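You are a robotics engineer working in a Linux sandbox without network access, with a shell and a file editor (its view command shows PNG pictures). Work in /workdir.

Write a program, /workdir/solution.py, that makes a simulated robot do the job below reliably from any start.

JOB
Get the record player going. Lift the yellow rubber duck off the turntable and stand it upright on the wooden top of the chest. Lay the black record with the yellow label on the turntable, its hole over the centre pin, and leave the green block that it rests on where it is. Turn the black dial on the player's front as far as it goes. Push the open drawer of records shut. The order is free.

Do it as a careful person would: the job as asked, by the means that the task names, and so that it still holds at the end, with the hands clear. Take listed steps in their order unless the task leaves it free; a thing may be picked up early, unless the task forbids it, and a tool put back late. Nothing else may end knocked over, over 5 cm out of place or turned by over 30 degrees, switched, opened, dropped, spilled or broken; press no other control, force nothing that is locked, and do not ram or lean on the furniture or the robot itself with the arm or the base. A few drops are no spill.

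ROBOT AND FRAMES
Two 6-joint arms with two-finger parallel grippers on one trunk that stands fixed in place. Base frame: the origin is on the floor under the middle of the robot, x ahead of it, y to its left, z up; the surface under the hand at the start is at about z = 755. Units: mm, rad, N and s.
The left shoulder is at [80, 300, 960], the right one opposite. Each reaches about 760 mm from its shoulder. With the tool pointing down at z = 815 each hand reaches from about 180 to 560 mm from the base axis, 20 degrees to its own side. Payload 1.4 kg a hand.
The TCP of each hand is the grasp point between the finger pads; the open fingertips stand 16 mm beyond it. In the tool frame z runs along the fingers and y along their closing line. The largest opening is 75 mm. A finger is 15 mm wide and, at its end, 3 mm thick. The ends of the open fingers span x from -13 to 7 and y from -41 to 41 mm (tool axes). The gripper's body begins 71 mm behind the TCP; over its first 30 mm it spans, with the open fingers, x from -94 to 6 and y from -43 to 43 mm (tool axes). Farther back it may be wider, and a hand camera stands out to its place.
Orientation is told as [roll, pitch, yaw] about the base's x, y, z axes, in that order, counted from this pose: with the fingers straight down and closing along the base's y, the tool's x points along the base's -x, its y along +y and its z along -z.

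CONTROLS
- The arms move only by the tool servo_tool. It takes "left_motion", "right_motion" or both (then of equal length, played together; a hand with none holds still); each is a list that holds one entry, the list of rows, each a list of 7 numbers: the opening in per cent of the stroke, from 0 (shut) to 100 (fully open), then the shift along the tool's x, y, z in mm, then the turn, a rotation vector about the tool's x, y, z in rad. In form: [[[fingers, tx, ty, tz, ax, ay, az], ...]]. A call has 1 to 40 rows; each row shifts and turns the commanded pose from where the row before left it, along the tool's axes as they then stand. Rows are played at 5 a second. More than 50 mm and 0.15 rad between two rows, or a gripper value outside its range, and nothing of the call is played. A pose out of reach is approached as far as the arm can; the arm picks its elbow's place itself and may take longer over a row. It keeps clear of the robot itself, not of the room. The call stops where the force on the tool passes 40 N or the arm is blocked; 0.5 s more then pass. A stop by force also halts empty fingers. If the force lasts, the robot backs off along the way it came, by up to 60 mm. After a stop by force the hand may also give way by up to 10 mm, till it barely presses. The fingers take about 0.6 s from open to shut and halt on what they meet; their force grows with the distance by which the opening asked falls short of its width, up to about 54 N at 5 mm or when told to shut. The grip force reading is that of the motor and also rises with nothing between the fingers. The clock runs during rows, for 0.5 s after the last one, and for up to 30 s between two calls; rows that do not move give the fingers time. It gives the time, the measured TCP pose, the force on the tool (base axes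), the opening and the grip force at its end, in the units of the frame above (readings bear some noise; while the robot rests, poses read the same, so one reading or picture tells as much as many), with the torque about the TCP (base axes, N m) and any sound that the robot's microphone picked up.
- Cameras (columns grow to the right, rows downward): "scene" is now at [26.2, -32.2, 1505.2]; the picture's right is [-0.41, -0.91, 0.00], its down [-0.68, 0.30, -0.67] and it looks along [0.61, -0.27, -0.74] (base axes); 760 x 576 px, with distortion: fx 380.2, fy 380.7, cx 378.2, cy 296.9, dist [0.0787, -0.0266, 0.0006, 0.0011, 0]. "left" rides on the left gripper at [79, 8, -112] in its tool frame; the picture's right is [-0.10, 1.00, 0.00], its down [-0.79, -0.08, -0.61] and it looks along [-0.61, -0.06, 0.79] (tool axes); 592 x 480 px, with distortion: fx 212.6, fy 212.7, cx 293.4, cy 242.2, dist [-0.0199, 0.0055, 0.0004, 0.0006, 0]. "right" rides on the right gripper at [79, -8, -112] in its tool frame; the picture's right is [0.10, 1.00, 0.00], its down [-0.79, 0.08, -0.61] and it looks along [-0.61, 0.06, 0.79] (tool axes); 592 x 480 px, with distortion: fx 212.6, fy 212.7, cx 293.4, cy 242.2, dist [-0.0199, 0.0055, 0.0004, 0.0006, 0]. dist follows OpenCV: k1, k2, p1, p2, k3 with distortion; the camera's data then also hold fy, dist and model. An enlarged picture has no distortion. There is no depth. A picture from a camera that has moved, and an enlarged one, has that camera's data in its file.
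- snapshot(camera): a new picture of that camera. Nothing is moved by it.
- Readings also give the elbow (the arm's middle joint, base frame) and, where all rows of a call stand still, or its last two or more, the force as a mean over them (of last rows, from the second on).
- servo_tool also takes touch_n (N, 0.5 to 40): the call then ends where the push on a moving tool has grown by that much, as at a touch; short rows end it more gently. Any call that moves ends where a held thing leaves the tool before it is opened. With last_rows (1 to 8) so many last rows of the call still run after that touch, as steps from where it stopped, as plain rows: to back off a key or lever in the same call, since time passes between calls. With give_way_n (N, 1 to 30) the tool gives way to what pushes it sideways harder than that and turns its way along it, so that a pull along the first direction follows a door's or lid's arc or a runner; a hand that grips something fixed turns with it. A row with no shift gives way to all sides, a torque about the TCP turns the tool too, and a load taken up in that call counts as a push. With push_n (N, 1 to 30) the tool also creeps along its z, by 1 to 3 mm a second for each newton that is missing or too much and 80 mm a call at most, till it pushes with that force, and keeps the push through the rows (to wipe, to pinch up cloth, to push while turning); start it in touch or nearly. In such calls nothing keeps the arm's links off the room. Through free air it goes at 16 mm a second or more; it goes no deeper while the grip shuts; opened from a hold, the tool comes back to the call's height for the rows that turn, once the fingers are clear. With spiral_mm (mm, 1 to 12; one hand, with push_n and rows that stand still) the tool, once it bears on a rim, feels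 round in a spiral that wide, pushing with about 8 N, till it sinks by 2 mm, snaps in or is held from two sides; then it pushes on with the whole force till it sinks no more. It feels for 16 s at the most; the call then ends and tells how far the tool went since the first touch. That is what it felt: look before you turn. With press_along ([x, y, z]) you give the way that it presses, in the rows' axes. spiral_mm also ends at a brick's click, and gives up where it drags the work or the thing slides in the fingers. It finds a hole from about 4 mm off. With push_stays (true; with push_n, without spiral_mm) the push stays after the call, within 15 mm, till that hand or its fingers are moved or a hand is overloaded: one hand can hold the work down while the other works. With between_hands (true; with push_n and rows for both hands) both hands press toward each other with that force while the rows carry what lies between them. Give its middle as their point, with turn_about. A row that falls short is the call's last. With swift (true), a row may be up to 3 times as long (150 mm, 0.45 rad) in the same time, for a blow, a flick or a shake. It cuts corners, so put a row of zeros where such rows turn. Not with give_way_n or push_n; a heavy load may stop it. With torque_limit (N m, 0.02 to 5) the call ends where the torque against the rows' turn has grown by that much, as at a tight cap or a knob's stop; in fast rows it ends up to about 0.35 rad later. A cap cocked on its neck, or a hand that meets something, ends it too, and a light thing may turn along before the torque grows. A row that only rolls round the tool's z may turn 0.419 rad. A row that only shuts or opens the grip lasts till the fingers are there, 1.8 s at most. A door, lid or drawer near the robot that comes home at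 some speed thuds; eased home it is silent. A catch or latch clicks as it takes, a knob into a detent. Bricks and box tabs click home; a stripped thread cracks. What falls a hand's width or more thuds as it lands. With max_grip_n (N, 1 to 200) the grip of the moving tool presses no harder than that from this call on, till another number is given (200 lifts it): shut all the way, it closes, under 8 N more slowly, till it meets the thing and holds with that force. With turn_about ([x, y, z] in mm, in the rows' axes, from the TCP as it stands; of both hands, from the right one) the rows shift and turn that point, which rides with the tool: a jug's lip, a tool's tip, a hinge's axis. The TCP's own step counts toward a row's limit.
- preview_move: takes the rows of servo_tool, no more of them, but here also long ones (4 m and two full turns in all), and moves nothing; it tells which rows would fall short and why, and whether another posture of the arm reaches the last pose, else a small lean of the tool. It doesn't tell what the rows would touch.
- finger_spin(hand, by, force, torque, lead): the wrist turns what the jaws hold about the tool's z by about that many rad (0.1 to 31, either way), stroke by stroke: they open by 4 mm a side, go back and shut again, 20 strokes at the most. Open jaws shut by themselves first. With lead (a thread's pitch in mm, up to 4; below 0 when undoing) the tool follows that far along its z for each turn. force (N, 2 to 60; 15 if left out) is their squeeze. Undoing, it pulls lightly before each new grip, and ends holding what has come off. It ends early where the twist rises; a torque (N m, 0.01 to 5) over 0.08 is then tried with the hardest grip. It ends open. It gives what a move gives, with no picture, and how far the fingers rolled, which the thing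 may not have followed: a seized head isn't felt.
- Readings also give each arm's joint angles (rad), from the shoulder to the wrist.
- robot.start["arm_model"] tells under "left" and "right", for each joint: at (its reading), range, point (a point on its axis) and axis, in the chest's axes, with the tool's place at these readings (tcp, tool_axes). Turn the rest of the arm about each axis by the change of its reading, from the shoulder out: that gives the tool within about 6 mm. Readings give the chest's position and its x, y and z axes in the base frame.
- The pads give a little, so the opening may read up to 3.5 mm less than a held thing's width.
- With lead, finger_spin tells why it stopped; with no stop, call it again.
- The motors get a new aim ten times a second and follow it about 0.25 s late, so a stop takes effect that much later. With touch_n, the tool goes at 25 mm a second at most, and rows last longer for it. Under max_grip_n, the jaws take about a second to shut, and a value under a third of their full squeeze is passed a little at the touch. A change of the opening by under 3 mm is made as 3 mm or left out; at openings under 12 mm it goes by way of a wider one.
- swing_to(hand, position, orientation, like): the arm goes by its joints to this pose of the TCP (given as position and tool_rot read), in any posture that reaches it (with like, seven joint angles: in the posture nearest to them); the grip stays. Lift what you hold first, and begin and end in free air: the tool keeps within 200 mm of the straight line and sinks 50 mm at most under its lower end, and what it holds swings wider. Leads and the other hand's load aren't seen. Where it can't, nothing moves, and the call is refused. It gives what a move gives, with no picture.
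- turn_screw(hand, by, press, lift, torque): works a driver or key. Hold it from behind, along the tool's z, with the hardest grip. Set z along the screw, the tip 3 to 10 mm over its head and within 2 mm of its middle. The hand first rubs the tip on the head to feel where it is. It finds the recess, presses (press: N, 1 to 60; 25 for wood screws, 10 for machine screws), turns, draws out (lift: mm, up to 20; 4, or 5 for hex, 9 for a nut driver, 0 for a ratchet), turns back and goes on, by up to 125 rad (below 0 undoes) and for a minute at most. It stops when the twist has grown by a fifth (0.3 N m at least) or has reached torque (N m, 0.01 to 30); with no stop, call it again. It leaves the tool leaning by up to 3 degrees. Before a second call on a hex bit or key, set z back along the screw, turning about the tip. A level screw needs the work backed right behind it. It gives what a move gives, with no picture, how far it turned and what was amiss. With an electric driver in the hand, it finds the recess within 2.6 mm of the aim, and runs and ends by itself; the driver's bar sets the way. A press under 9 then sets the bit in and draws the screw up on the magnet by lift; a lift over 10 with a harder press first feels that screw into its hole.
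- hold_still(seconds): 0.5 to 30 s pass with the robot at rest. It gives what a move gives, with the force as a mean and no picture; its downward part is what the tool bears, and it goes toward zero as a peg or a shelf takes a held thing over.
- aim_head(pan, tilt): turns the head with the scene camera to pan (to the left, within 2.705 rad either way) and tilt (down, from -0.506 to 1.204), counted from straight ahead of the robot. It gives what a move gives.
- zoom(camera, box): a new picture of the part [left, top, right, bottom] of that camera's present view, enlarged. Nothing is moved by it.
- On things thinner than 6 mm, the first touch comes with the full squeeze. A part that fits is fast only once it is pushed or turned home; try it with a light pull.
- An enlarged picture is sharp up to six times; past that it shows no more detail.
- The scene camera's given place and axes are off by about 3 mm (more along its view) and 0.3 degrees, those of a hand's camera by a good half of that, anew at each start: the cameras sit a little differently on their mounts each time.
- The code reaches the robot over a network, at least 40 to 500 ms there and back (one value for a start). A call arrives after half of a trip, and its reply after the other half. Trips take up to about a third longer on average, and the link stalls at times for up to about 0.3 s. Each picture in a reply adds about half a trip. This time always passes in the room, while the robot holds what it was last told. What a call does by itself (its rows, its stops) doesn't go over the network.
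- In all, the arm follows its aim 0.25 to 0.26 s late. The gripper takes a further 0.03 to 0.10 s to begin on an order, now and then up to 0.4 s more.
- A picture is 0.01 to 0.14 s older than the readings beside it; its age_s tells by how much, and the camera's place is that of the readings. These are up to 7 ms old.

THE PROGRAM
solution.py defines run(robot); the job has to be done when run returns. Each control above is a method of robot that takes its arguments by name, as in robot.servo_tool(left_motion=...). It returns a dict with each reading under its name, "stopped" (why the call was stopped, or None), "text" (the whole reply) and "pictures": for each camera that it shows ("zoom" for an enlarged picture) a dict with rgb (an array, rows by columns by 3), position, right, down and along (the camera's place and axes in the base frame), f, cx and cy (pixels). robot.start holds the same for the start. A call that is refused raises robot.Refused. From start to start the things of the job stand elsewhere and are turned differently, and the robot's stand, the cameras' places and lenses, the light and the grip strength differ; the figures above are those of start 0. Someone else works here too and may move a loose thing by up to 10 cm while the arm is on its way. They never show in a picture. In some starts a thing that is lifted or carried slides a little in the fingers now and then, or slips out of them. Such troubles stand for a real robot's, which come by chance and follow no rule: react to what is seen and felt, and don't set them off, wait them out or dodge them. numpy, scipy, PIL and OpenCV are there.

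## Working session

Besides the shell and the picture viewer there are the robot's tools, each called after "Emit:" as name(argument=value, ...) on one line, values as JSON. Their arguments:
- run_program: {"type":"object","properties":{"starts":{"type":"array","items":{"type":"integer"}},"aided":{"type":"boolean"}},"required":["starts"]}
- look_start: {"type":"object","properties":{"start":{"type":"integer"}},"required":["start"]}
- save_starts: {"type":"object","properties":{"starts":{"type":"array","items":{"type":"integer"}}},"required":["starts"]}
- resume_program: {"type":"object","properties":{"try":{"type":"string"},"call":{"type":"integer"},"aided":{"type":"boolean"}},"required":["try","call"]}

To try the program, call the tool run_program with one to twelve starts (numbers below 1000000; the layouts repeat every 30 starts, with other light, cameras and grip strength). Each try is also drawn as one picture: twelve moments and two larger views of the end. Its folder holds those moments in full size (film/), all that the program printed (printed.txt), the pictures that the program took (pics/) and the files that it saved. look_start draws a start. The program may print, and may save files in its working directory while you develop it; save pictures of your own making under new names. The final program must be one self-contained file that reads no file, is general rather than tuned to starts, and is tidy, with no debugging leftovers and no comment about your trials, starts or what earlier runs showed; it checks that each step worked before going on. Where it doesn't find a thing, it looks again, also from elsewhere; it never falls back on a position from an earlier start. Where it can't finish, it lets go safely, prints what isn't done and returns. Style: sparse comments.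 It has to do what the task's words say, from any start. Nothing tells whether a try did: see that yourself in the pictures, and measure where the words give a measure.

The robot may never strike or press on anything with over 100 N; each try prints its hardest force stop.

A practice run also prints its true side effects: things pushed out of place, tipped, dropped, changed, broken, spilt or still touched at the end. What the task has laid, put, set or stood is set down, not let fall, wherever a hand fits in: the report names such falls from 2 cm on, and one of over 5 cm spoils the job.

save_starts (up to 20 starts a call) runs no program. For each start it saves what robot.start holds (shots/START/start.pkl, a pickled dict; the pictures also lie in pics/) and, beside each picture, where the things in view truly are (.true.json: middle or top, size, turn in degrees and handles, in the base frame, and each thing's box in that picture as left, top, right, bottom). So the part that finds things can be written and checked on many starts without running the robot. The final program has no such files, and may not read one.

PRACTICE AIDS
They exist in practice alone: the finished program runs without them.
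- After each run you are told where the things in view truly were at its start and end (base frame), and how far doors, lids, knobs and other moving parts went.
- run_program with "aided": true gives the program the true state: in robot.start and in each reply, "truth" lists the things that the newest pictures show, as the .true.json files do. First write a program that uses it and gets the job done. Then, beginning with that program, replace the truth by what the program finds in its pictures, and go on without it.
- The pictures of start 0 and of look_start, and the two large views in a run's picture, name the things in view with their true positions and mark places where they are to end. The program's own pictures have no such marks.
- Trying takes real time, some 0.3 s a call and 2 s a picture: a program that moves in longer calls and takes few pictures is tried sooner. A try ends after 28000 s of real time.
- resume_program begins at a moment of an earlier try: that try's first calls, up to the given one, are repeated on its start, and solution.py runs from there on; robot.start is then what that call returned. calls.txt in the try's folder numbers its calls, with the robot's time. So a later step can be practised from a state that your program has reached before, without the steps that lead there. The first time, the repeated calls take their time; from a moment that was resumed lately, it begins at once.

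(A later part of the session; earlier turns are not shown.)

```bash
cd /workdir/dev; cat src/b_see.py
```

```text
# ---------------------------------------------------------------- the things

DECK, MAT, BLOCK = 70.4, 84., 60.
PLAYER = (-130, -135, 0), (210, 135, 72)
RECORD, LABEL, HOLE = 87.5, 43.9, 19.
LEVEL = np.cos(rad(7))
DIAL = np.array([145., -146., 40.])
DRAWER_FRONT = -162.
DUCK = np.array([[-3., 0., 20.3, 34., 35.5, 20.2], [15.4, 0., 53.6, 20.4, 20.4, 20.8], [-29., 0., 23., 12., 27., 16.]])
HEAD, BEAK = DUCK[1, :3], np.array([0.99, 0., -0.14])


def outline(corners, face, step):
    """Edge points of a bright patch: place, tangent, way to the bright side, surface normal."""
    corners, rows = np.array(corners, float), []
    for a, b in zip(corners, np.roll(corners, -1, 0)):
        along, count = unit(b - a), max(3, int(np.linalg.norm(b - a) / step))
        inward = np.cross(face, along)
        inward *= np.sign(inward @ (corners.mean(0) - a))
        rows += [[a + (b - a) * (i + .5) / count, along, inward, face] for i in range(count)]
    return np.array(rows)


def circle(radius, count):
    a = (np.arange(count) + .5) * 2 * np.pi / count
    return radius * np.stack([np.cos(a), np.sin(a), 0 * a], 1)


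def ring(radius, z, bright_side, count):
    out = circle(1, count)
    return np.stack([radius * out + z * UP, np.cross(UP, out), bright_side * out, np.tile(UP, (count, 1))], 1)


def front_patch(x0, x1, z0, z1, y, step):
    return outline([(x0, y, z0), (x1, y, z0), (x1, y, z1), (x0, y, z1)], -BACK, step)


PLAYER_EDGES = np.concatenate([
    outline([(-120.3, -125.1, DECK), (200.1, -125.1, DECK), (200.1, 125.1, DECK), (-120.3, 125.1, DECK)], UP, 7),
    ring(96, MAT, 1, 100), front_patch(-110.2, 80.3, 19.6, 60.4, -135.6, 6)])
LABEL_EDGES = np.concatenate([ring(LABEL, 0, -1, 80), ring(HOLE, 0, 1, 30)])
TAG_EDGES = front_patch(-29.5, 56.5, -78.5, -58, DRAWER_FRONT - 0.7, 4)
TONE_ARM = np.array([(155, y, 125 - 0.24 * y, 8) for y in range(-50, 120, 11)]
                    + [(155, -67, 133, 17), (172, -67, 136, 12), (155, 85, 92, 22)])


def floor_under(p):
    if np.hypot(p[0], p[1]) < 100:
        return MAT
    return DECK if -130 < p[0] < 210 and abs(p[1]) < 135 else 0.


def over_chest(p, inset=0.):
    return -208 + inset < p[0] < 668 - inset and -165 + inset < p[1] < 268 - inset


def box_distance(points, low, high):
    d = np.maximum(np.array(low) - points, points - np.array(high))
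    return np.linalg.norm(np.maximum(d, 0), axis=-1) + np.minimum(d.max(-1), 0)


def post_distance(points, centre, radius, bottom, top):
    flat = np.stack([np.linalg.norm(points[..., :2] - centre[:2], axis=-1), points[..., 2]], -1)
    return box_distance(flat, (-radius, bottom), (radius, top))


def robot_distance(points):
    """From the trunk and the folded left arm, for points in the base frame."""
    return np.minimum(box_distance(points, (-80, -433, 805), (161, 433, 871)),
                      box_distance(points, (-150, -90, 0), (130, 600, 1600)))


def body_distance(points):
    """From the duck's body, for points in the duck's own axes."""
    offset = points - DUCK[0, :3]
    size = np.linalg.norm(offset / DUCK[0, 3:], axis=-1)
    return (size - 1) * size / np.linalg.norm(offset / DUCK[0, 3:] ** 2, axis=-1)


# ---------------------------------------------------------------- seeing

def sample(image, uv):
    flat = np.asarray(uv, np.float32).reshape(-1, 2)
    grid = np.concatenate([flat, np.zeros((-len(flat) % 512, 2), np.float32)]).reshape(-1, 512, 2)
    out = cv2.remap(image, grid, None, cv2.INTER_LINEAR)
    return out.reshape(-1, *image.shape[2:])[:len(flat)].reshape(*uv.shape[:-1], *image.shape[2:])


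class View:
    """A picture with its camera; free is 0 where the robot hides the room."""

    def __init__(self, picture, white=None):
        rgb = picture['rgb'].astype(np.float32)
        if white is None:
            pixels = rgb[::4, ::4].reshape(-1, 3)
            pale = pixels[pixels.min(1) >= np.percentile(pixels.min(1), 65)]
            white = np.median(pale, 0) + 1
        self.white = white / white.mean()
        self.rgb = cv2.GaussianBlur(rgb / self.white, (0, 0), 0.6)
        self.grey = np.ascontiguousarray(self.rgb[..., 1])
        self.chroma = np.maximum(self.rgb[..., :2].min(2) - self.rgb[..., 2], 0)
        self.yellow = self.chroma / (self.rgb.max(2) + 15)
        self.position = np.array(picture['position'], float)
        self.axes = np.array([picture['right'], picture['down'], picture['along']], float).T
        self.focal = np.array([picture['f'], picture.get('fy', picture['f'])])
        self.centre = np.array([picture['cx'], picture['cy']])
        self.dist = np.array(picture.get('dist', [0] * 5), float)
        self.size = np.array(rgb.shape[1::-1])
        self.free = np.ones(rgb.shape[:2], np.float32)

    def project(self, points):
        d = (points - self.position) @ self.axes
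        x, y = (np.clip(d[..., i] / np.maximum(d[..., 2], 1), -2.5, 2.5) for i in (0, 1))
        r, (k1, k2, p1, p2, _) = x * x + y * y, self.dist
        s = 1 + k1 * np.minimum(r, 2.5) + k2 * np.minimum(r, 2.5) ** 2
        bent = [x * s + 2 * p1 * x * y + p2 * (r + 2 * x * x), y * s + p1 * (r + 2 * y * y) + 2 * p2 * x * y]
        return self.centre + self.focal * np.stack(bent, -1)

    def rays(self, uv):
        flat = (np.asarray(uv, float).reshape(-1, 1, 2) - self.centre) / self.focal
        xy = cv2.undistortPoints(flat, EYE, self.dist).reshape(-1, 2)
        return unit(np.c_[xy, np.ones(len(xy))] @ self.axes.T)

    def at_height(self, ray, z):
        return self.position + ray * (z - self.position[2]) / min(ray[2], -1e-3)

    def hide_balls(self, centres, radii):
        depth = (centres - self.position) @ self.axes[:, 2]
        for uv, d, r in zip(self.project(centres), depth, radii):
            if d > 1.5 * r:
                cv2.circle(self.free, (int(uv[0]), int(uv[1])), int(self.focal[0] * (r + 4) / d), 0, -1)

    def hide_hull(self, points):
        points = points[unit(points - self.position) @ self.axes[:, 2] > 0.2]
        if len(points) > 2:
            cv2.fillConvexPoly(self.free, cv2.convexHull(self.project(points).astype(np.int32)), 0)

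    def hide_gripper(self, p, axes, width):
        parts = [[(x, y, z) for x in (-96, 8) for y in (-43, 43) for z in (-69, -95)],
                 [(x, y, z) for x in (-76, -12) for y in (-31, 31) for z in (-90, -150)]]
        finger = ((13, -8, 4), (-28, -45, 10), (-58, -90, 27), (-78, -96, 28))
        for s in (1, -1):
            for pair in zip(finger, finger[1:]):
                parts.append([(x, s * (width / 2 + y), z) for z, back, t in pair for x in (back, 10) for y in (-1, t)])
        for part in parts:
            self.hide_hull(p + np.array(part) @ axes.T)
        self.free = cv2.erode(self.free, np.ones((int(self.focal[0] / 100) * 2 + 1,) * 2))

    def yellow_blobs(self, level):
        """Pixel lists of the yellow patches, largest first."""
        mask = (self.yellow > level) & (self.chroma > 14 + 100 * (level - 0.2)) & (self.free > 0)
        mask = cv2.morphologyEx(mask.astype(np.uint8), cv2.MORPH_CLOSE, np.ones((3, 3)))
        _, labels, stats, _ = cv2.connectedComponentsWithStats(mask)
        order = [i for i in np.argsort(-stats[:, 4]) if i and stats[i, 4] > 30]
        return [np.argwhere(labels == i)[:, ::-1] for i in order[:25]]


class EdgeFit:
    """Moves an edge model, by a turn about pivot and a shift, onto the edges of a picture."""

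    def __init__(self, view, image, free, edges, pivot, spread):
        self.view, self.image, self.free, self.edges, self.pivot = view, image, free, edges, pivot
        self.root, self.stiffness = np.linalg.cholesky(spread).T, np.linalg.inv(spread)
        self.x, self.support, self.seen, self.information = np.zeros(6), 0., 0, np.zeros((6, 6))

    def strain(self, x):
        return (x @ self.stiffness * x).sum(-1)

    def move(self, points, x=None):
        x = self.x if x is None else x
        return (points - self.pivot) @ np.swapaxes(turn(x[..., :3]), -1, -2) + (self.pivot + x[..., 3:])[..., None, :]

    def undo(self, p, axes):
        back = turn(-self.x[:3])
        return self.pivot + back @ (p - self.pivot - self.x[3:]), back @ axes

    def visible(self, x):
        view, points = self.view, self.move(self.edges[:, 0], x)
        along, inward, face = (self.edges[:, i] @ turn(x[:3]).T for i in (1, 2, 3))
        uv, sight = view.project(points), unit(points - view.position)
        tangent = unit(view.project(points + 0.5 * along) - uv + 1e-9)
        normal = tangent[:, ::-1] * [-1, 1]
        normal *= np.sign(((view.project(points + 0.5 * inward) - uv) * normal).sum(1))[:, None]
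        ok = (sight @ view.axes[:, 2] > 0.4) & ((sight * face).sum(1) < -0.02)
        ok &= (uv > 3).all(1) & (uv < view.size - 4).all(1) & (sample(self.free, uv) > 0.99)
        return self.edges[ok, 0], uv[ok], tangent[ok], normal[ok]

    def offsets(self, uv, tangent, normal, reach):
        blur = max(0.8, reach / 6)
        s = np.arange(-reach - 3, reach + 3.01, 0.5)
        line = uv[:, None] + normal[:, None] * s[:, None]
        profile = np.mean([sample(self.image, line + k * tangent[:, None]) for k in (-1.5, 0, 1.5)], 0)
        slope = 2 * gaussian_filter1d(profile, 2 * blur, order=1, axis=1)
        contrast = slope / (gaussian_filter1d(profile, 3 * blur, axis=1) + 12)
        peak = (slope >= np.roll(slope, 1, 1)) & (slope > np.roll(slope, -1, 1)) & (np.abs(s) <= reach)
        score = peak * np.minimum(contrast, 0.15 + 0.2 * contrast) * np.exp(-0.5 * (s / reach) ** 2)
        k, i = np.arange(len(uv)), np.clip(score.argmax(1), 1, len(s) - 2)
        a, b, c, found = slope[k, i - 1], slope[k, i], slope[k, i + 1], score[k, i] > 0
        offset = s[i] + found * 0.25 * (a - c) / np.minimum(a - 2 * b + c, -1e-6)
        return offset, found * np.clip((contrast[k, i] - 0.02) / 0.04, 0, 1)

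    def polish(self, x, reaches):
        steps = np.array([1e-4] * 3 + [0.02] * 3)
        for reach in reaches:
            points, uv, tangent, normal = self.visible(x)
            if len(points) < 8:
                return x, 0., 0, np.zeros((6, 6))
            offset, trust = self.offsets(uv, tangent, normal, reach)
            jacobian = ((self.view.project(self.move(points, x + np.diag(steps))) - uv) * normal).sum(-1).T / steps
            change = np.zeros(6)
            for k in range(1, 7):
                weight = trust / 4 / (1 + ((offset - jacobian @ change) / max(0.5, reach * 0.6 ** k)) ** 2) ** 2
                information = jacobian.T @ (jacobian * weight[:, None])
                pull = jacobian.T @ (weight * offset) - self.stiffness @ x
                change = np.linalg.solve(information + self.stiffness, pull)
            x = x + change
        return x, (trust * np.exp(-0.5 * (offset - jacobian @ change) ** 2)).sum(), len(points), information

    def search(self, tries=3000, blur=3.5, reaches=(8, 5, 3, 2, 2)):
        points, _, _, normal = (part[::2] for part in self.visible(np.zeros(6)))
        if len(points) < 4:
            return self
        smooth = cv2.GaussianBlur(np.log(self.image + 15), (0, 0), blur)
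        slope = np.dstack([cv2.Sobel(smooth, cv2.CV_32F, 1, 0), cv2.Sobel(smooth, cv2.CV_32F, 0, 1)]) * blur / 8
        slope *= (self.free / (np.linalg.norm(slope, axis=2) + 0.1))[..., None]
        random = np.random.default_rng(0)

        def rate(x):
            match = (sample(slope, self.view.project(self.move(points, x))) * normal).sum(-1)
            return np.maximum(match, -0.1).mean(1) - 0.004 * self.strain(x)

        x = random.normal(size=(tries, 6)) @ self.root
        x = x[np.argsort(-rate(x))[:24]]
        for scale in (.3, .2, .12):
            near = x[:, None] + random.normal(size=(24, 40, 6)) @ self.root * scale * (np.arange(40) > 0)[:, None]
            x = near[np.arange(24), rate(near.reshape(-1, 6)).reshape(24, 40).argmax(1)]
        fits = [self.polish(guess, reaches) for guess in [np.zeros(6), *x[np.argsort(-rate(x))[:5]]]]
        self.x, self.support, self.seen, self.information = max(fits, key=lambda f: f[1] - 0.5 * self.strain(f[0]))
        return self


def placed(edges, origin, axes):
    edges = edges @ axes.T
    edges[:, 0] += origin
    return edges


def fit_player(view, pivot, spread, origin=np.zeros(3), axes=EYE, **options):
    free = view.free * (cv2.dilate(view.yellow, np.ones((5, 5))) < 0.36)
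    return EdgeFit(view, view.grey, free, placed(PLAYER_EDGES, origin, axes), pivot, spread).search(**options)


def find_player(view, top=755., cell=8.):
    """Matches the pale deck, dark mat and wooden rim in a plan view; returns support, origin, axes."""
    xs, ys = np.arange(-400, 1250, cell), np.arange(-1200, 1200, cell)
    plan = np.stack([*np.meshgrid(xs, ys), np.full((len(ys), len(xs)), top + 76)], -1)
    ahead = unit(plan - view.position) @ view.axes[:, 2] > 0.55
    colour = np.log(sample(view.rgb, view.project(plan)) * ahead[..., None] + 15)
    light, red = colour[..., 1], colour[..., 0] - colour[..., 1]
    gx, gy = np.meshgrid(*[np.arange(-34, 35) * cell] * 2)
    radius, guesses = np.hypot(gx, gy), []

    def mean(image, mask):
        return cv2.filter2D(image, -1, (mask / mask.sum()).astype(np.float32))

    dark = mean(light, (radius < 90) & (radius > 45))
    for a in sweep_of(0, 355, 5):
        x, y = gx * np.cos(a) + gy * np.sin(a), gy * np.cos(a) - gx * np.sin(a)
        outside = np.maximum(np.abs(x - 40) - 160, np.abs(y) - 125)
        deck, rim = (outside < -4) & (radius > 106), (outside > 4) & (outside < 30) & (y < 110)
        pale = mean(light, deck)
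        spread = np.sqrt(np.maximum(mean(light * light, deck) - pale * pale, 0))
        score = pale - np.maximum(dark, mean(light, rim)) - 0.7 * spread
        score += 2 * np.minimum(mean(red, rim) - mean(red, deck), 0.3)
        i, j = np.unravel_index(score.argmax(), score.shape)
        guesses.append((score[i, j], np.array([xs[j], ys[i], top]), turn(a * UP)))
    found = []
    for sector in range(0, 72, 9):
        _, origin, axes = max(guesses[sector:sector + 9], key=lambda g: g[0])
        fit = fit_player(view, origin, variances(.003, .003, .06, 10, 10, 6), origin, axes, tries=600, blur=2.)
        found.append((fit.support, origin + fit.x[3:], turn(fit.x[2] * UP) @ axes))
    return max(found, key=lambda f: f[0])


def duck_cover(view, rays, place, axes, softness):
    """How far each ray meets the duck, from 0 to 1."""
    eye, local, depth = (view.position - place) @ axes, rays @ axes, []
    for part in DUCK:
        a, b = (eye - part[:3]) / part[3:], unit(local / part[3:])
        depth.append((1 - np.sqrt(np.maximum(a @ a - (b @ a) ** 2, 0))) * part[3:].mean())
    return 0.5 + 0.5 * np.tanh(np.max(depth, 0) / softness)


def fit_duck(view, guess, sigma, yaws):
    """Fits the upright duck's outline to the yellow around guess; returns overlap, place, yaw."""
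    middle = guess + 35 * UP
    sight = unit(middle - view.position)
    across = unit(np.cross(sight, UP))
    a, b = combinations(*[np.linspace(-75, 75, 56)] * 2)
    points = middle + np.outer(a, across) + np.outer(b, np.cross(sight, across))
    uv = view.project(points)
    yellow, chroma, light = (sample(image, uv) for image in (view.yellow, view.chroma, view.grey))
    free = sample(view.free, uv) > 0.99
    if guess[2] < DECK / 2:
        free &= box_distance(points[:, None] - np.outer(np.arange(20, 200, 8), sight), *PLAYER).min(1) > 5
    ground, level = np.percentile(yellow * free, [45, 92])
    if level < max(0.25, ground + 0.05):
        return 0., guess, 0.
    pure, strong = (yellow - ground) / (level - ground), chroma / np.percentile(chroma * free, 92)
    target = np.clip(4 * np.minimum(pure - 0.52, strong - 0.38) + 0.5, 0, 1)
    glare = light >= np.percentile(light[target > 0.5], 60)
    body = np.pad((target > 0.5).reshape(56, 56), 12)
    body |= binary_closing(body, np.ones((3, 3)), 8) & np.pad(glare.reshape(56, 56), 12)
    body |= np.pad((glare & (yellow > 0.3 * level)).reshape(56, 56), 12)
    filled = binary_fill_holes(body)[12:-12, 12:-12].ravel()
    target = np.where(filled & (target < 0.5), 1, target)[free]
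    rays = unit(points[free] - view.position)

    def cover(x, softness):
        return duck_cover(view, rays, guess + x[:3], turn(x[3] * UP), softness)

    def solve(x, softness):
        return least_squares(lambda x: np.r_[cover(x, softness) - target, x[:3] / sigma], x,
                             x_scale=[1, 1, 1, .05], diff_step=None, max_nfev=12)

    rough = sorted((solve(np.array([0, 0, 0, yaw]), 3.) for yaw in yaws), key=lambda r: r.cost)
    x = min((solve(r.x, 1.5) for r in rough[:3]), key=lambda r: r.cost).x
    model = cover(x, 1.)
    return np.minimum(model, target).sum() / max(np.maximum(model, target).sum(), 450), guess + x[:3], x[3]


def find_duck(view):
    found = [(0., None, 0.)]
    for blob in view.yellow_blobs(0.3) + view.yellow_blobs(0.5):
        ray = unit(view.rays(blob).mean(0))
        for floor in (MAT, DECK, 0.):
            guess = view.at_height(ray, floor + 32) - 32 * UP
            area = len(blob) * (np.linalg.norm(guess - view.position) / view.focal[0]) ** 2
            if over_chest(guess) and floor_under(guess) == floor and 1200 < area < 20000:
                found.append(fit_duck(view, guess, [15, 15, 1], sweep_of(0, 315, 45)))
    return max(found, key=lambda f: f[0])


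def fit_label(view, guess, spread, normal=UP, **options):
    """Returns the share of the label's edge that was found, its centre and its normal."""
    edges = placed(LABEL_EDGES, guess, tilted(normal))
    fit = EdgeFit(view, view.chroma, view.free, edges, guess, spread).search(**options)
    return fit.support / len(edges), guess + fit.x[3:], turn(fit.x[:3]) @ normal


def label_guesses(view, rays, heights):
    """Level at the given heights, where None is the height that the patch's width tells, or leaning."""
    ray = unit(rays.mean(0))

    def by_width(across):
        low, high = np.percentile(np.arctan2(rays @ across, rays @ ray), [0.5, 99.5])
        return view.position + unit(ray + across * (low + high) / 2) * 0.97 * LABEL / np.sin((high - low) / 2 + 1e-4)

    centre = by_width(unit(np.cross(ray, UP)))
    if -120 < centre[2] < 200:
        yield from ((centre if z is None else view.at_height(ray, z), UP) for z in heights)
    (_, minor, major), ways = np.linalg.eigh(np.cov(rays.T) + 1e-12 * EYE)
    centre = by_width(ways[:, 2])
    normal = unit(np.sign(ways[2, 1]) * ways[:, 1] * np.sqrt(major - minor) - ray * np.sqrt(minor))
    if -60 < centre[2] < 220 and 0.6 < normal[2] < LEVEL:
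        yield centre, normal


def find_label(view, heights):
    found = [(0., None, UP)]
    for blob in view.yellow_blobs(0.2) + view.yellow_blobs(0.45):
        for guess, normal in label_guesses(view, view.rays(blob), heights):
            spread = variances(.04, .04, .001, 6, 6, 6) * (1 if normal[2] > LEVEL else 6)
            if over_chest(guess, -30):
                found.append(fit_label(view, guess, spread, normal, tries=500, blur=2.))
    return max(found, key=lambda f: f[0] * (1 if f[2][2] > LEVEL else 0.9 * (f[0] > 0.65)))


def dial_angle(view):
    """The turn of the dial, told by the white mark on its wing; None where the mark is not seen."""
    face = DIAL - 11 * BACK
    scale = view.focal[0] / np.linalg.norm(face - view.position)
    image = cv2.GaussianBlur(np.log(view.grey + 15), (0, 0), 0.35 * scale)
    mark = front_patch(-1.1, 1.1, 4, 12.2, 0, 1)

    def match(angles, xs, zs):
        angle, x, z = combinations(angles, xs, zs)
        axes, origin = np.swapaxes(turn(np.outer(angle, BACK)), 1, 2), face + np.stack([x, 0 * x, z], 1)[:, None]
        inside, outside = (sample(image, view.project(origin + (mark[:, 0] + side * mark[:, 2]) @ axes))
                           for side in (.4, -.4))
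        score = np.tanh(3 * (inside - outside)).mean(1) + (inside - outside).mean(1)
        return [values[score.argmax()] for values in (score, angle, x, z)]

    _, angle, x, z = match(sweep_of(-12, 78, 3), *[np.linspace(-5, 5, 26)] * 2)
    fine = np.linspace(-1, 1, 21)
    score, angle, _, _ = match(angle + rad(5) * fine, x + 0.8 * fine, z + 0.8 * fine)
    return angle if score > 1.15 else None


def drawer_gap(view):
    """How far the drawer stands open, told by its white tag; None where the tag is not seen."""
    gaps = np.arange(-10., 200.)
    points, inward = TAG_EDGES[:, 0] - gaps[:, None, None] * BACK, TAG_EDGES[:, 2]
    inside, outside = (view.project(points + 3 * s * inward) for s in (1, -1))
    contrast = np.log((sample(view.grey, inside) + 10) / (sample(view.grey, outside) + 10))
    score = (np.minimum(contrast, 0.4) * sample(view.free, outside)).mean(1)
    # The tags of the drawers below look like this one farther out, so the first match counts.
    matches = gaps[score > max(0.2, 0.8 * score.max())]
    return matches[matches < matches[0] + 8].mean() if len(matches) else None
```

```bash
cd /workdir/dev; sed -n 1,430p src/c_job.py
```

```text
# ---------------------------------------------------------------- the job

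LANDMARKS = np.array([(x, y, DECK) for x in (-120, 40, 200) for y in (-125, 0, 125)]
                     + [(0, 0, 140), (-110, -136, 20), (80, -136, 20), (14, -232, -68), (14, -162, -68)], float)
SHELF = np.array([(x, y, BLOCK) for x in (290, 345, 400) for y in (-115, -60, -5, 130)], float)
MIDDLE = np.array([40., -20., 60.])
FOLDED = np.array([-0.5, -0.7, 2.4, 0.9, np.pi / 2, 0.])
FLAT = np.array([1., 1., 0.])
STROKE_PARTS = np.linspace(0, 1, 10)
NO_LOAD = np.zeros((0, 4))
DIAL_STOP = rad(60)
TRIES = 5
LEAST_MERIT = -60.
LEAST_WIDTH = {'duck': 22., 'record': 0.45}


class Job:
    def __init__(self, robot):
        self.robot = robot
        self.arm, self.spare = Arm(robot, 'right'), Arm(robot, 'left')
        self.eye = self.eye_fit = self.picture = None
        self.duck, self.duck_yaw = None, 0.
        self.platter_bare = self.duck_set_down = False
        self.record, self.record_normal = None, UP
        self.block = None
        self.drawer, self.dial, self.dial_home = 120., 0., False
        self.held = self.hold = None
        self.snags = []

    # ------------------------------------------------------------ pictures

    def view_of(self, camera, picture, white=None):
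        view, arm = View(picture, white), self.arm
        if camera == 'scene':
            view.position, view.axes = (view.position - arm.origin) @ arm.frame, arm.frame.T @ view.axes
            if self.eye_fit:
                view.position, view.axes = self.eye_fit.undo(view.position, view.axes)
            self.eye = view.position
            for either in (arm, self.spare):
                view.hide_balls(*either.balls(either.q, load=NO_LOAD, whole=True)[:2])
        else:
            (p, axes), (read, read_axes, _) = arm.pose(), forward(arm.side, arm.q)
            twist = axes @ read_axes.T
            view.position, view.axes = p + twist @ (view.position - read), twist @ view.axes
            view.hide_gripper(p, axes, arm.width)
        return view

    def look(self, camera):
        self.picture = self.robot.snapshot(camera=camera)['pictures'][camera]
        return self.view_of(camera, self.picture)

    def enlarge(self, camera, view, centre, radius):
        reach = radius * view.axes.T[:2]
        uv = view.project(centre + np.vstack([reach, -reach]))
        half = view.size * np.clip((np.ptp(uv, axis=0) / view.size).max(), 1 / 6, 1) / 2
        middle = np.clip(view.project(centre), half, view.size - half)
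        reply = self.robot.zoom(camera=camera, box=[int(v) for v in (*(middle - half), *(middle + half))])
        return self.view_of(camera, reply['pictures']['zoom'], view.white)

    def locate_player(self):
        self.spare.follow([FOLDED])
        pan, tilt = self.robot.start['head pan, tilt']
        for attempt, offset in enumerate((0., 0., 0., -0.6, 0.6, -1.2, 1.2)):
            if attempt in (1, 2):
                self.arm.follow([FOLDED - [1.4 * (attempt - 1), 0, 0.3, 0, 0, 0]])
            if offset:
                self.robot.aim_head(pan=float(np.clip(pan + offset, -2.7, 2.7)), tilt=tilt)
            support, origin, axes = find_player(self.look('scene'))
            if support > 165:
                for arm in (self.arm, self.spare):
                    arm.origin, arm.frame = origin, axes
                self.view_of('scene', self.picture)
                return
        raise Hitch('the record player was not found')

    def survey(self):
        """Finds the things anew: by the head camera with the arm out of the way, then by the hand's."""
        known = [p + circle(45, 8) + z * UP for p, z in ((self.duck, 45), (self.record, 0)) if p is not None]
        tried = []
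        for target in (None, None, None, MIDDLE, SHELF.mean(0)):
            if target is None:
                self.park(np.vstack([LANDMARKS, SHELF] + known), tried)
                if not tried:
                    self.duck = self.record = None
                tried.append(self.arm.q[0])
                self.scan()
            else:
                self.spot_things('right', self.overview(target)[0])
            if self.duck is not None and self.record is not None:
                return

    def scan(self):
        view = self.look('scene')
        close = self.enlarge('scene', view, MIDDLE, 230)
        if self.eye_fit:
            fit = fit_player(close, MAT * UP, variances(1e-5, 1e-5, .03, 8, 8, .01), tries=400)
            for arm in (self.arm, self.spare) if fit.support > 130 else ():
                arm.origin, arm.frame = arm.origin + arm.frame @ fit.x[3:], arm.frame @ turn(fit.x[2] * UP)
        else:
            fit = fit_player(close, MAT * UP, variances(.005, .005, .01, 4, 4, 4), tries=400)
            self.eye_fit = fit if fit.support > 130 else None
        view = self.view_of('scene', self.picture)
        self.spot_things('scene', view)
        if self.drawer > 4:
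            gap = drawer_gap(self.enlarge('scene', view, TAG_EDGES[:, 0].mean(0) - 60 * BACK, 140))
            self.drawer = self.drawer if gap is None else max(gap, 0)

    def spot_things(self, camera, view):
        if self.record is None:
            self.spot_record(camera, view)
        if self.duck is None:
            self.spot_duck(camera, view)

    def spot_record(self, camera, view):
        heights = BLOCK + 1, MAT + 1, 1
        found = [find_label(view, heights)]
        if found[0][0] < 0.6:
            found.append(find_label(self.enlarge(camera, view, SHELF.mean(0), 200), heights))
        share, centre, _ = max(found, key=lambda f: f[0])
        if share > 0.4:
            close = self.enlarge(camera, view, centre, 75)
            share, centre, normal = find_label(close, (None, centre[2]))
            if share > 0.55 and floor_under(centre) == MAT and normal[2] > LEVEL:
                guess = close.at_height(centre - close.position, MAT + 1)
                share, centre, normal = fit_label(close, guess, variances(.05, .05, .001, 4, 4, .01), tries=300)
            if share > 0.5:
                self.record, self.record_normal = centre, normal
                if self.block is None or abs(centre[2] - BLOCK) < 6 and normal[2] > LEVEL:
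                    self.block = centre * FLAT

    def hide_clutter(self, view):
        """Leaves out what may cover the duck or pass for it."""
        view.hide_balls(TONE_ARM[:, :3], TONE_ARM[:, 3] + 3)
        if self.record is not None:
            view.hide_hull(self.record + circle(LABEL + 3, 16))
        if self.block is not None:
            view.hide_hull(np.vstack([self.block + circle(50, 16) + z * UP for z in (0, BLOCK)]))
        return view

    def spot_duck(self, camera, view):
        overlap, place, _ = find_duck(self.hide_clutter(view))
        if overlap > 0.55:
            close = self.hide_clutter(self.enlarge(camera, view, place + 35 * UP, 80))
            overlap, place, yaw = fit_duck(close, place, [10, 10, 1], sweep_of(0, 315, 45))
            if overlap > 0.75:
                self.duck, self.duck_yaw, self.platter_bare = place, yaw, floor_under(place) < MAT

    def sight_player(self):
        """Corrects the arm from its camera's view of the player; returns the view and whether that worked."""
        arm = self.arm
        view = self.look('right')
        view.hide_balls(TONE_ARM[:, :3], TONE_ARM[:, 3])
        p, axes = arm.pose()
        fit = fit_player(view, p + axes @ CAMERA, arm.spread(arm.q), tries=5000)
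        doubt = arm.doubt
        if fit.support < 0.72 * fit.seen:
            arm.doubt = 2 * doubt + np.diag(PASSING * 8 * DOUBT ** 2)
            loose = fit_player(view, p + axes @ CAMERA, arm.spread(arm.q), tries=8000)
            if loose.support > max(1.2 * fit.support, 0.55 * loose.seen, 40):
                fit, doubt = loose, arm.doubt
        arm.doubt = doubt
        found = fit.support > max(35, 0.45 * fit.seen)
        if found:
            arm.learn(-np.r_[fit.x[:3], turn(-fit.x[:3]) @ fit.x[3:]], fit.information)
        return self.view_of('right', self.picture), found

    def overview(self, target=MIDDLE):
        """Looks down at the target from the pose that tells most about the arm's errors."""
        arm = self.arm
        heading, pitch, roll, distance = combinations(sweep_of(70, 190, 15), sweep_of(25, 70, 15),
                                                      sweep_of(-120, 120, 30), [280, 350, 420])
        axes = tool_axes(heading, pitch, roll)
        q, slack = arm.solve(target - axes @ CAMERA - distance[:, None] * (axes @ [-0.1, 0, 1]), axes)
        q = q[(slack > 15) & (joint_margin(q) > 0.1) & (np.sin(q[:, 4]) > 0.35)]
        merit = np.linalg.slogdet(arm.spread(q))[1] - 0.3 * np.linalg.norm(q - arm.q, axis=1)
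        arm.follow(self.route(q[np.argmax(merit + 0.3 * np.minimum(self.clearance(q), 75))], 65))
        return self.sight_player()

    def calibrate(self):
        sightings = 0
        for _ in range(8):
            sightings += self.overview()[1]
            if sightings == 3:
                return
        raise Hitch('the hand camera did not recognise the player')

    # ------------------------------------------------------------ planning

    def distances(self, points):
        near = {
            'chest': np.minimum(box_distance(points, (-212, -172, -32), (672, 270, 0)),
                                box_distance(points, (-212, DRAWER_FRONT, -600), (672, 270, 0))),
            'drawer': box_distance(points, (-200, DRAWER_FRONT - self.drawer, -192), (228, 0, -32)),
            'knobs': np.min([post_distance(points, np.array(xy), 15, -136, -112)
                             for xy in ((14, DRAWER_FRONT - self.drawer - 18), (446, DRAWER_FRONT - 18))], 0),
            'player': box_distance(points, *PLAYER),
            'turntable': post_distance(points, UP, 99, DECK, MAT),
            'dial': box_distance(points, DIAL - 14, DIAL + 14),
            'tone arm': np.min([box_distance(points, (145, -81, 120), (183, -52, 146)),
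                                box_distance(points + 0.24 * points[..., 1:2] * UP, (149, -55, 119), (161, 118, 131)),
                                post_distance(points, np.array([155, 85]), 16, DECK, 118)], 0) - 5,
            'cord': np.minimum(box_distance(points, (150, 135, 0), (245, 270, 40)),
                               box_distance(points, (200, 235, 0), (260, 280, 125))),
            'walls': np.minimum(250 - points[..., 1], points[..., 0] + 240),
            'robot': robot_distance(self.arm.origin + points @ self.arm.frame.T),
        }
        if self.duck is not None:
            parts = self.duck + DUCK[:, :3] @ turn(self.duck_yaw * UP).T
            near['head'] = np.linalg.norm(points - parts[1], axis=-1) - 21
            near['duck'] = post_distance(points, parts[0], 28, parts[0, 2] - 8, parts[0, 2] + 8) - 11
        if self.record is not None:
            near['record'] = post_distance((points - self.record) @ self.record_axes(), UP, RECORD, -2, 2)
        if self.block is not None:
            near['block'] = post_distance(points, self.block, 44, 0, BLOCK)
        return near

    def clearance(self, q, touch=(), **shape):
        """The least gap between arm and room; fingertips and load may meet the things in touch."""
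        centres, radii, tips = self.arm.balls(q, **shape)
        gaps = [(d - radii + 1000 * (tips & (name in touch))).min(-1) for name, d in self.distances(centres).items()]
        shoulder, elbow, _, knuckle, wrist, _ = forward(self.arm.side, q)[2]
        gaps += [2 * (robot_distance(elbow + t * (shoulder - elbow)) - 36) for t in (0, .15, .3)]
        gaps += [150 * np.abs(q - snag).max(-1) for snag in self.snags]
        # Tool moves cannot steer the wrist across the arm's own base axis.
        ahead = (wrist[..., 0] - 60) * np.cos(q[..., 0]) + (wrist[..., 1] + 300) * np.sin(q[..., 0])
        return np.min(gaps + [robot_distance(knuckle) - 55, 3 * (ahead - 70)], 0)

    def rate(self, stages, touch=(), enough=25., **shape):
        """Merit of candidate moves, each a few tool poses: room around the arm, in its joints, in its reach."""
        solved = [self.arm.solve(p, axes) for p, axes in stages]
        q, slack = np.array([s[0] for s in solved]), np.min([s[1] for s in solved], 0)
        margin = joint_margin(q).min(0)
        travel = np.abs(np.diff(q, axis=0)).max((0, 2), initial=0)
        merit = 80 * np.minimum(margin, 0.25) + 0.6 * np.minimum(slack, 25) - 15 * np.maximum(travel - 0.6, 0)
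        ok = (slack > 1) & (margin > 0.025) & (travel < 1.5)
        merit[~ok] = -np.inf
        if ok.any():
            gap = np.min([self.clearance(at[ok], touch, **shape) for at in (*q, *(q[1:] + q[:-1]) / 2)], 0)
            merit[ok] += np.minimum(gap - enough, 0) + 3 * np.minimum(gap - 0.4 * enough, 0)
        return merit

    @staticmethod
    def best(merit, what):
        if merit.max() < LEAST_MERIT:
            raise Hitch(f'there is no way to reach {what}')
        return int(merit.argmax())

    def route(self, goal, gap):
        """Joint waypoints that keep the gap to the room; a load is carried low and over the chest."""
        arm = self.arm
        ends = np.array([arm.q, goal])
        end_gaps = self.clearance(ends)

        def lack(path):
            q = np.vstack([np.linspace(a, b, 2 + int(np.abs(b - a).max() / 0.05)) for a, b in zip(path, path[1:])])
            ramp = (end_gaps - 2 + 50 * np.abs(q[:, None] - ends).max(2)).min(1)
            return max(0, (np.minimum(gap, ramp) - self.clearance(q)).max())

        def cost(path):
            travel = np.linalg.norm(np.diff(path, axis=0) * [2, 2, 1.5, 1, 1, .5], axis=1).sum()
            if not self.held:
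                return travel
            p, axes = arm.pose(np.vstack([path, (path[1:] + path[:-1]) / 2]))
            _, y, z = (p + axes @ arm.load[:, :3].mean(0)).T
            return travel + 0.006 * (z + np.maximum(-60 - y, 0)).sum()

        random = np.random.default_rng(0)
        parts, (p, axes) = np.linspace(0, 1, 5), arm.pose(ends)
        arch, paths = np.sin(np.pi * parts), [np.linspace(*ends, 5)]
        for lift, back in zip(*combinations(np.arange(0, 141, 20), [0, 40, 80])) if self.held else ():
            places, turns = blend(p[0], axes[0], p[1], axes[1], parts)
            q = arm.solve(places + np.outer(np.sqrt(arch), [0, back, lift]), turns)[0]
            paths.append(np.vstack([arm.q, allowed(q[1:-1]), goal]))
        path = min(paths, key=lambda path: cost(path) + 0.3 * lack(path))
        short = lack(path)
        for attempt in range(900):
            if short == 0 and not self.held and (attempt == 0 or attempt > 250):
                break
            bump = arch if attempt % 2 else np.arange(5) == random.integers(1, 4)
            change = np.outer(bump, random.normal(size=6) * random.uniform(0.1, 0.8) ** 2)
            trial = path.copy()
            trial[1:-1] = np.clip(allowed(path + change)[1:-1], LOW + 0.05, HIGH - 0.05)
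            if cost(trial) < cost(path) + 0.3 * short:
                trial_short = lack(trial)
                if cost(trial) + 0.3 * trial_short < cost(path) + 0.3 * short:
                    path, short = trial, trial_short
        if short > 0.6 * gap:
            raise Hitch('there is no free way for the arm')
        return list(path[1:])

    def go(self, p, axes, gap=40.):
        goal = allowed(self.arm.solve(p, axes)[0])
        self.arm.follow(self.route(goal, gap), 18 if self.held else 30)
        self.arm.settle(*self.arm.pose(goal), 6)

    def sight_gaps(self, q, targets):
        """How far the head camera's lines to the targets pass beside the arm."""
        centres, radii, _ = self.arm.balls(q, load=NO_LOAD, whole=True)
        ahead = centres - self.eye
        along = ahead @ np.swapaxes(unit(targets - self.eye), -1, -2)
        return (np.sqrt(np.maximum((ahead ** 2).sum(-1, keepdims=True) - along ** 2, 0)) - radii[:, None]).min(-2)

    def park(self, targets, tried):
        """Moves the arm clear of the things, and out of the head camera's lines to the targets."""
        arm = self.arm
        base, lean, elbow, pitch = combinations(np.arange(-2., 1.1, 0.25), np.arange(-1.2, 0.5, 0.3),
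                                                np.arange(1.6, 2.9, 0.3), [0., 0.6, 1.2])
        q = np.vstack([arm.q, np.stack([base, lean, elbow, pitch, 0 * base + np.pi / 2, 0 * base], 1)])
        centres = arm.balls(q, whole=True)[0]
        spread = np.linalg.norm((centres - arm.shoulder)[..., :2], axis=-1).max(1)
        strays = (spread > 380) & (centres[..., 0].max(1) > 680)
        merit = np.clip(self.sight_gaps(q, targets), -10, 25).sum(1) + 4 * np.minimum(self.clearance(q), 70)
        merit -= sum(400 * (np.abs(q[:, 0] - base) < 0.7) for base in tried)
        goal = q[np.argmax(merit - 500 * strays - 6 * np.abs(q - arm.q).sum(1))]
        if np.abs(goal - arm.q).max() > 0.05:
            arm.follow(self.route(goal, 50))

    def back_off(self):
        """Draws the hand straight out of a tight place."""
        arm = self.arm
        if self.clearance(arm.q) > 20:
            return
        p, axes = arm.pose()
        ways = unit(np.array([-axes[:, 2], 0.5 * UP - axes[:, 2], UP - 0.5 * axes[:, 2], UP, -BACK, UP - BACK]))
        q = allowed(arm.solve(p + np.multiply.outer([12, 25, 45], ways), axes)[0])
        arm.follow(q[:, self.clearance(q).sum(0).argmax()], step=12)

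    def check_hold(self):
        if self.held and (self.arm.width < LEAST_WIDTH[self.held] or self.arm.squeeze < 3):
            lost, self.held, self.arm.load = self.held, None, None
            raise Hitch(f'the {lost} slipped out of the fingers')

    # ------------------------------------------------------------ the platter

    def ride(self, angle):
        if not self.platter_bare:
            self.duck, self.duck_yaw = turn(angle * UP) @ self.duck, self.duck_yaw + angle

    @contextmanager
    def platter_turned(self, angle):
        self.ride(angle)
        yield
        self.ride(-angle)

    def rub(self, tracks, angle=0., least=LEAST_MERIT):
        """Draws the flat of a fingertip along one of the tracks, if it can; the platter turns by angle with it."""
        arm = self.arm
        k, swing, pitch, roll = combinations(range(len(tracks)), sweep_of(-30, 30, 10), sweep_of(20, 70, 5),
                                             rad([-90, -75, -60, 60, 75, 90]))
        axes = tool_axes(bearing(-arm.shoulder) + swing, pitch, roll)

        def poses(n, height, i=slice(None)):
            return tracks[k[i], n] + height * UP - 16 * axes[i, :, 2], axes[i]

        merits, touch = [], ('turntable', 'player', 'record')
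        for n, heights in ((0, (45, 20, -3)), (3, (-3,)), (6, (-3,)), (9, (-3, 20, 45))):
            with self.platter_turned(STROKE_PARTS[n] * angle):
                merits.append(self.rate([poses(n, h) for h in heights], touch, 20, opening=0))
        length = np.linalg.norm(tracks[k, 9] - tracks[k, 0], axis=1)
        merit = np.min(merits, 0) - 3 * np.abs(roll) - 3 * np.abs(swing) + 10 * pitch + length / 8
        i = merit.argmax()
        if merit[i] < least:
            return False
        arm.grip(0, max_grip_n=20)
        self.go(*poses(0, 45, i), gap=30)
        self.sight_player()
        arm.line(*poses(0, 10, i), within=3)
        arm.line(*poses(0, -10, i), step=5)
        arm.trace(*poses(slice(1, None), -10, i), step=6)
        self.ride(bearing(tracks[k[i], 9]) - bearing(tracks[k[i], 0]))
        arm.line(*poses(9, 45, i), step=8)
        return True

    def wheel(self, angle):
        """Turns the platter by this angle, or part of it."""
        sweeps = np.clip(angle, -rad([40, 75]), rad([40, 75]))
        sweep, first = combinations(np.unique(sweeps), bearing(self.arm.shoulder) + sweep_of(-90, 90, 10))
        a = first[:, None] + np.outer(sweep, STROKE_PARTS)
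        return self.rub(np.stack([80 * np.cos(a), 80 * np.sin(a), 0 * a + MAT], -1), sweeps[1])

    # ------------------------------------------------------------ the duck

    def duck_grasps(self):
        """Poses that pinch the duck's head; at the end of its reach the hand stays a little short of the middle."""
        facing = turn(self.duck_yaw * UP)
        head = self.duck + facing @ HEAD
        out = head - self.arm.shoulder
        swing, pitch, roll, short = combinations(sweep_of(-48, 48, 4), sweep_of(8, 71, 3), sweep_of(-42, 42, 6),
                                                 [0, 4, 8] if np.hypot(*out[:2]) > 700 else [0])
        axes = tool_axes(bearing(out) + swing, pitch, roll)
        p = head + 2 * UP - short[:, None] * axes[..., 2]
        merit = self.rate([(p - 45 * axes[..., 2] + 15 * UP, axes), (p, axes)], ('head', 'duck'), opening=STROKE)
        merit -= 14 * np.abs(roll) + 25 * np.abs(pitch - rad(50)) + 5 * np.abs(swing) + 1.5 * short
        tips = p[:, None] + np.stack(combinations([7], [-38, -28, 28, 38], [-16, 0, 16]), 1) @ np.swapaxes(axes, 1, 2)
        spare = body_distance((tips - self.duck) @ facing).min(1)
        merit -= 2.5 * np.maximum(8 - spare, 0)
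        # A pad that meets the beak at a slant twists the duck out of the grip.
        firm = np.interp(np.abs(axes[..., 1] @ facing @ BEAK), np.cos(rad([74, 56, 24, 6])), [1, 0.45, 0.45, 0.88])
        return p - np.outer(np.clip(spare - 5, 0, 4), UP), axes, LEAST_MERIT + firm * (merit - LEAST_MERIT)

    def helpful_turn(self):
        """The turn of the platter that would bring the duck within easy reach; 0 if none is needed or helps."""
        now = max(self.duck_grasps()[2].max(), -200)
        if now > 3 or self.platter_bare:
            return 0.
        angles, merits = sweep_of(-180, 160, 20), []
        for angle in angles:
            with self.platter_turned(angle):
                merits.append(self.duck_grasps()[2].max())
        merits = np.clip(merits, -200, 20)
        merits = (2 * merits + np.roll(merits, 1) + np.roll(merits, -1)) / 4 - 4 * np.abs(angles)
        return angles[merits.argmax()] if merits.max() > now + 8 else 0.

    def reach_for_duck(self):
        arm = self.arm
        for _ in range(4):
            p, axes, merit = self.duck_grasps()
            i = self.best(merit, 'the duck')
            self.go(p[i] - 75 * axes[i, :, 2] + 35 * UP, axes[i])
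            if not self.sight_duck():
                continue
            p, axes, merit = self.duck_grasps()
            i = self.best(merit - 40 * angle_between(arm.pose()[1], axes), 'the duck')
            seen_at = self.duck
            arm.line(p[i] - 45 * axes[i, :, 2] + 15 * UP, axes[i], within=3)
            if self.sight_duck():
                return arm.line(p[i] + self.duck - seen_at, axes[i], step=10, within=3)
        raise Hitch('the duck does not stay in its place')
```

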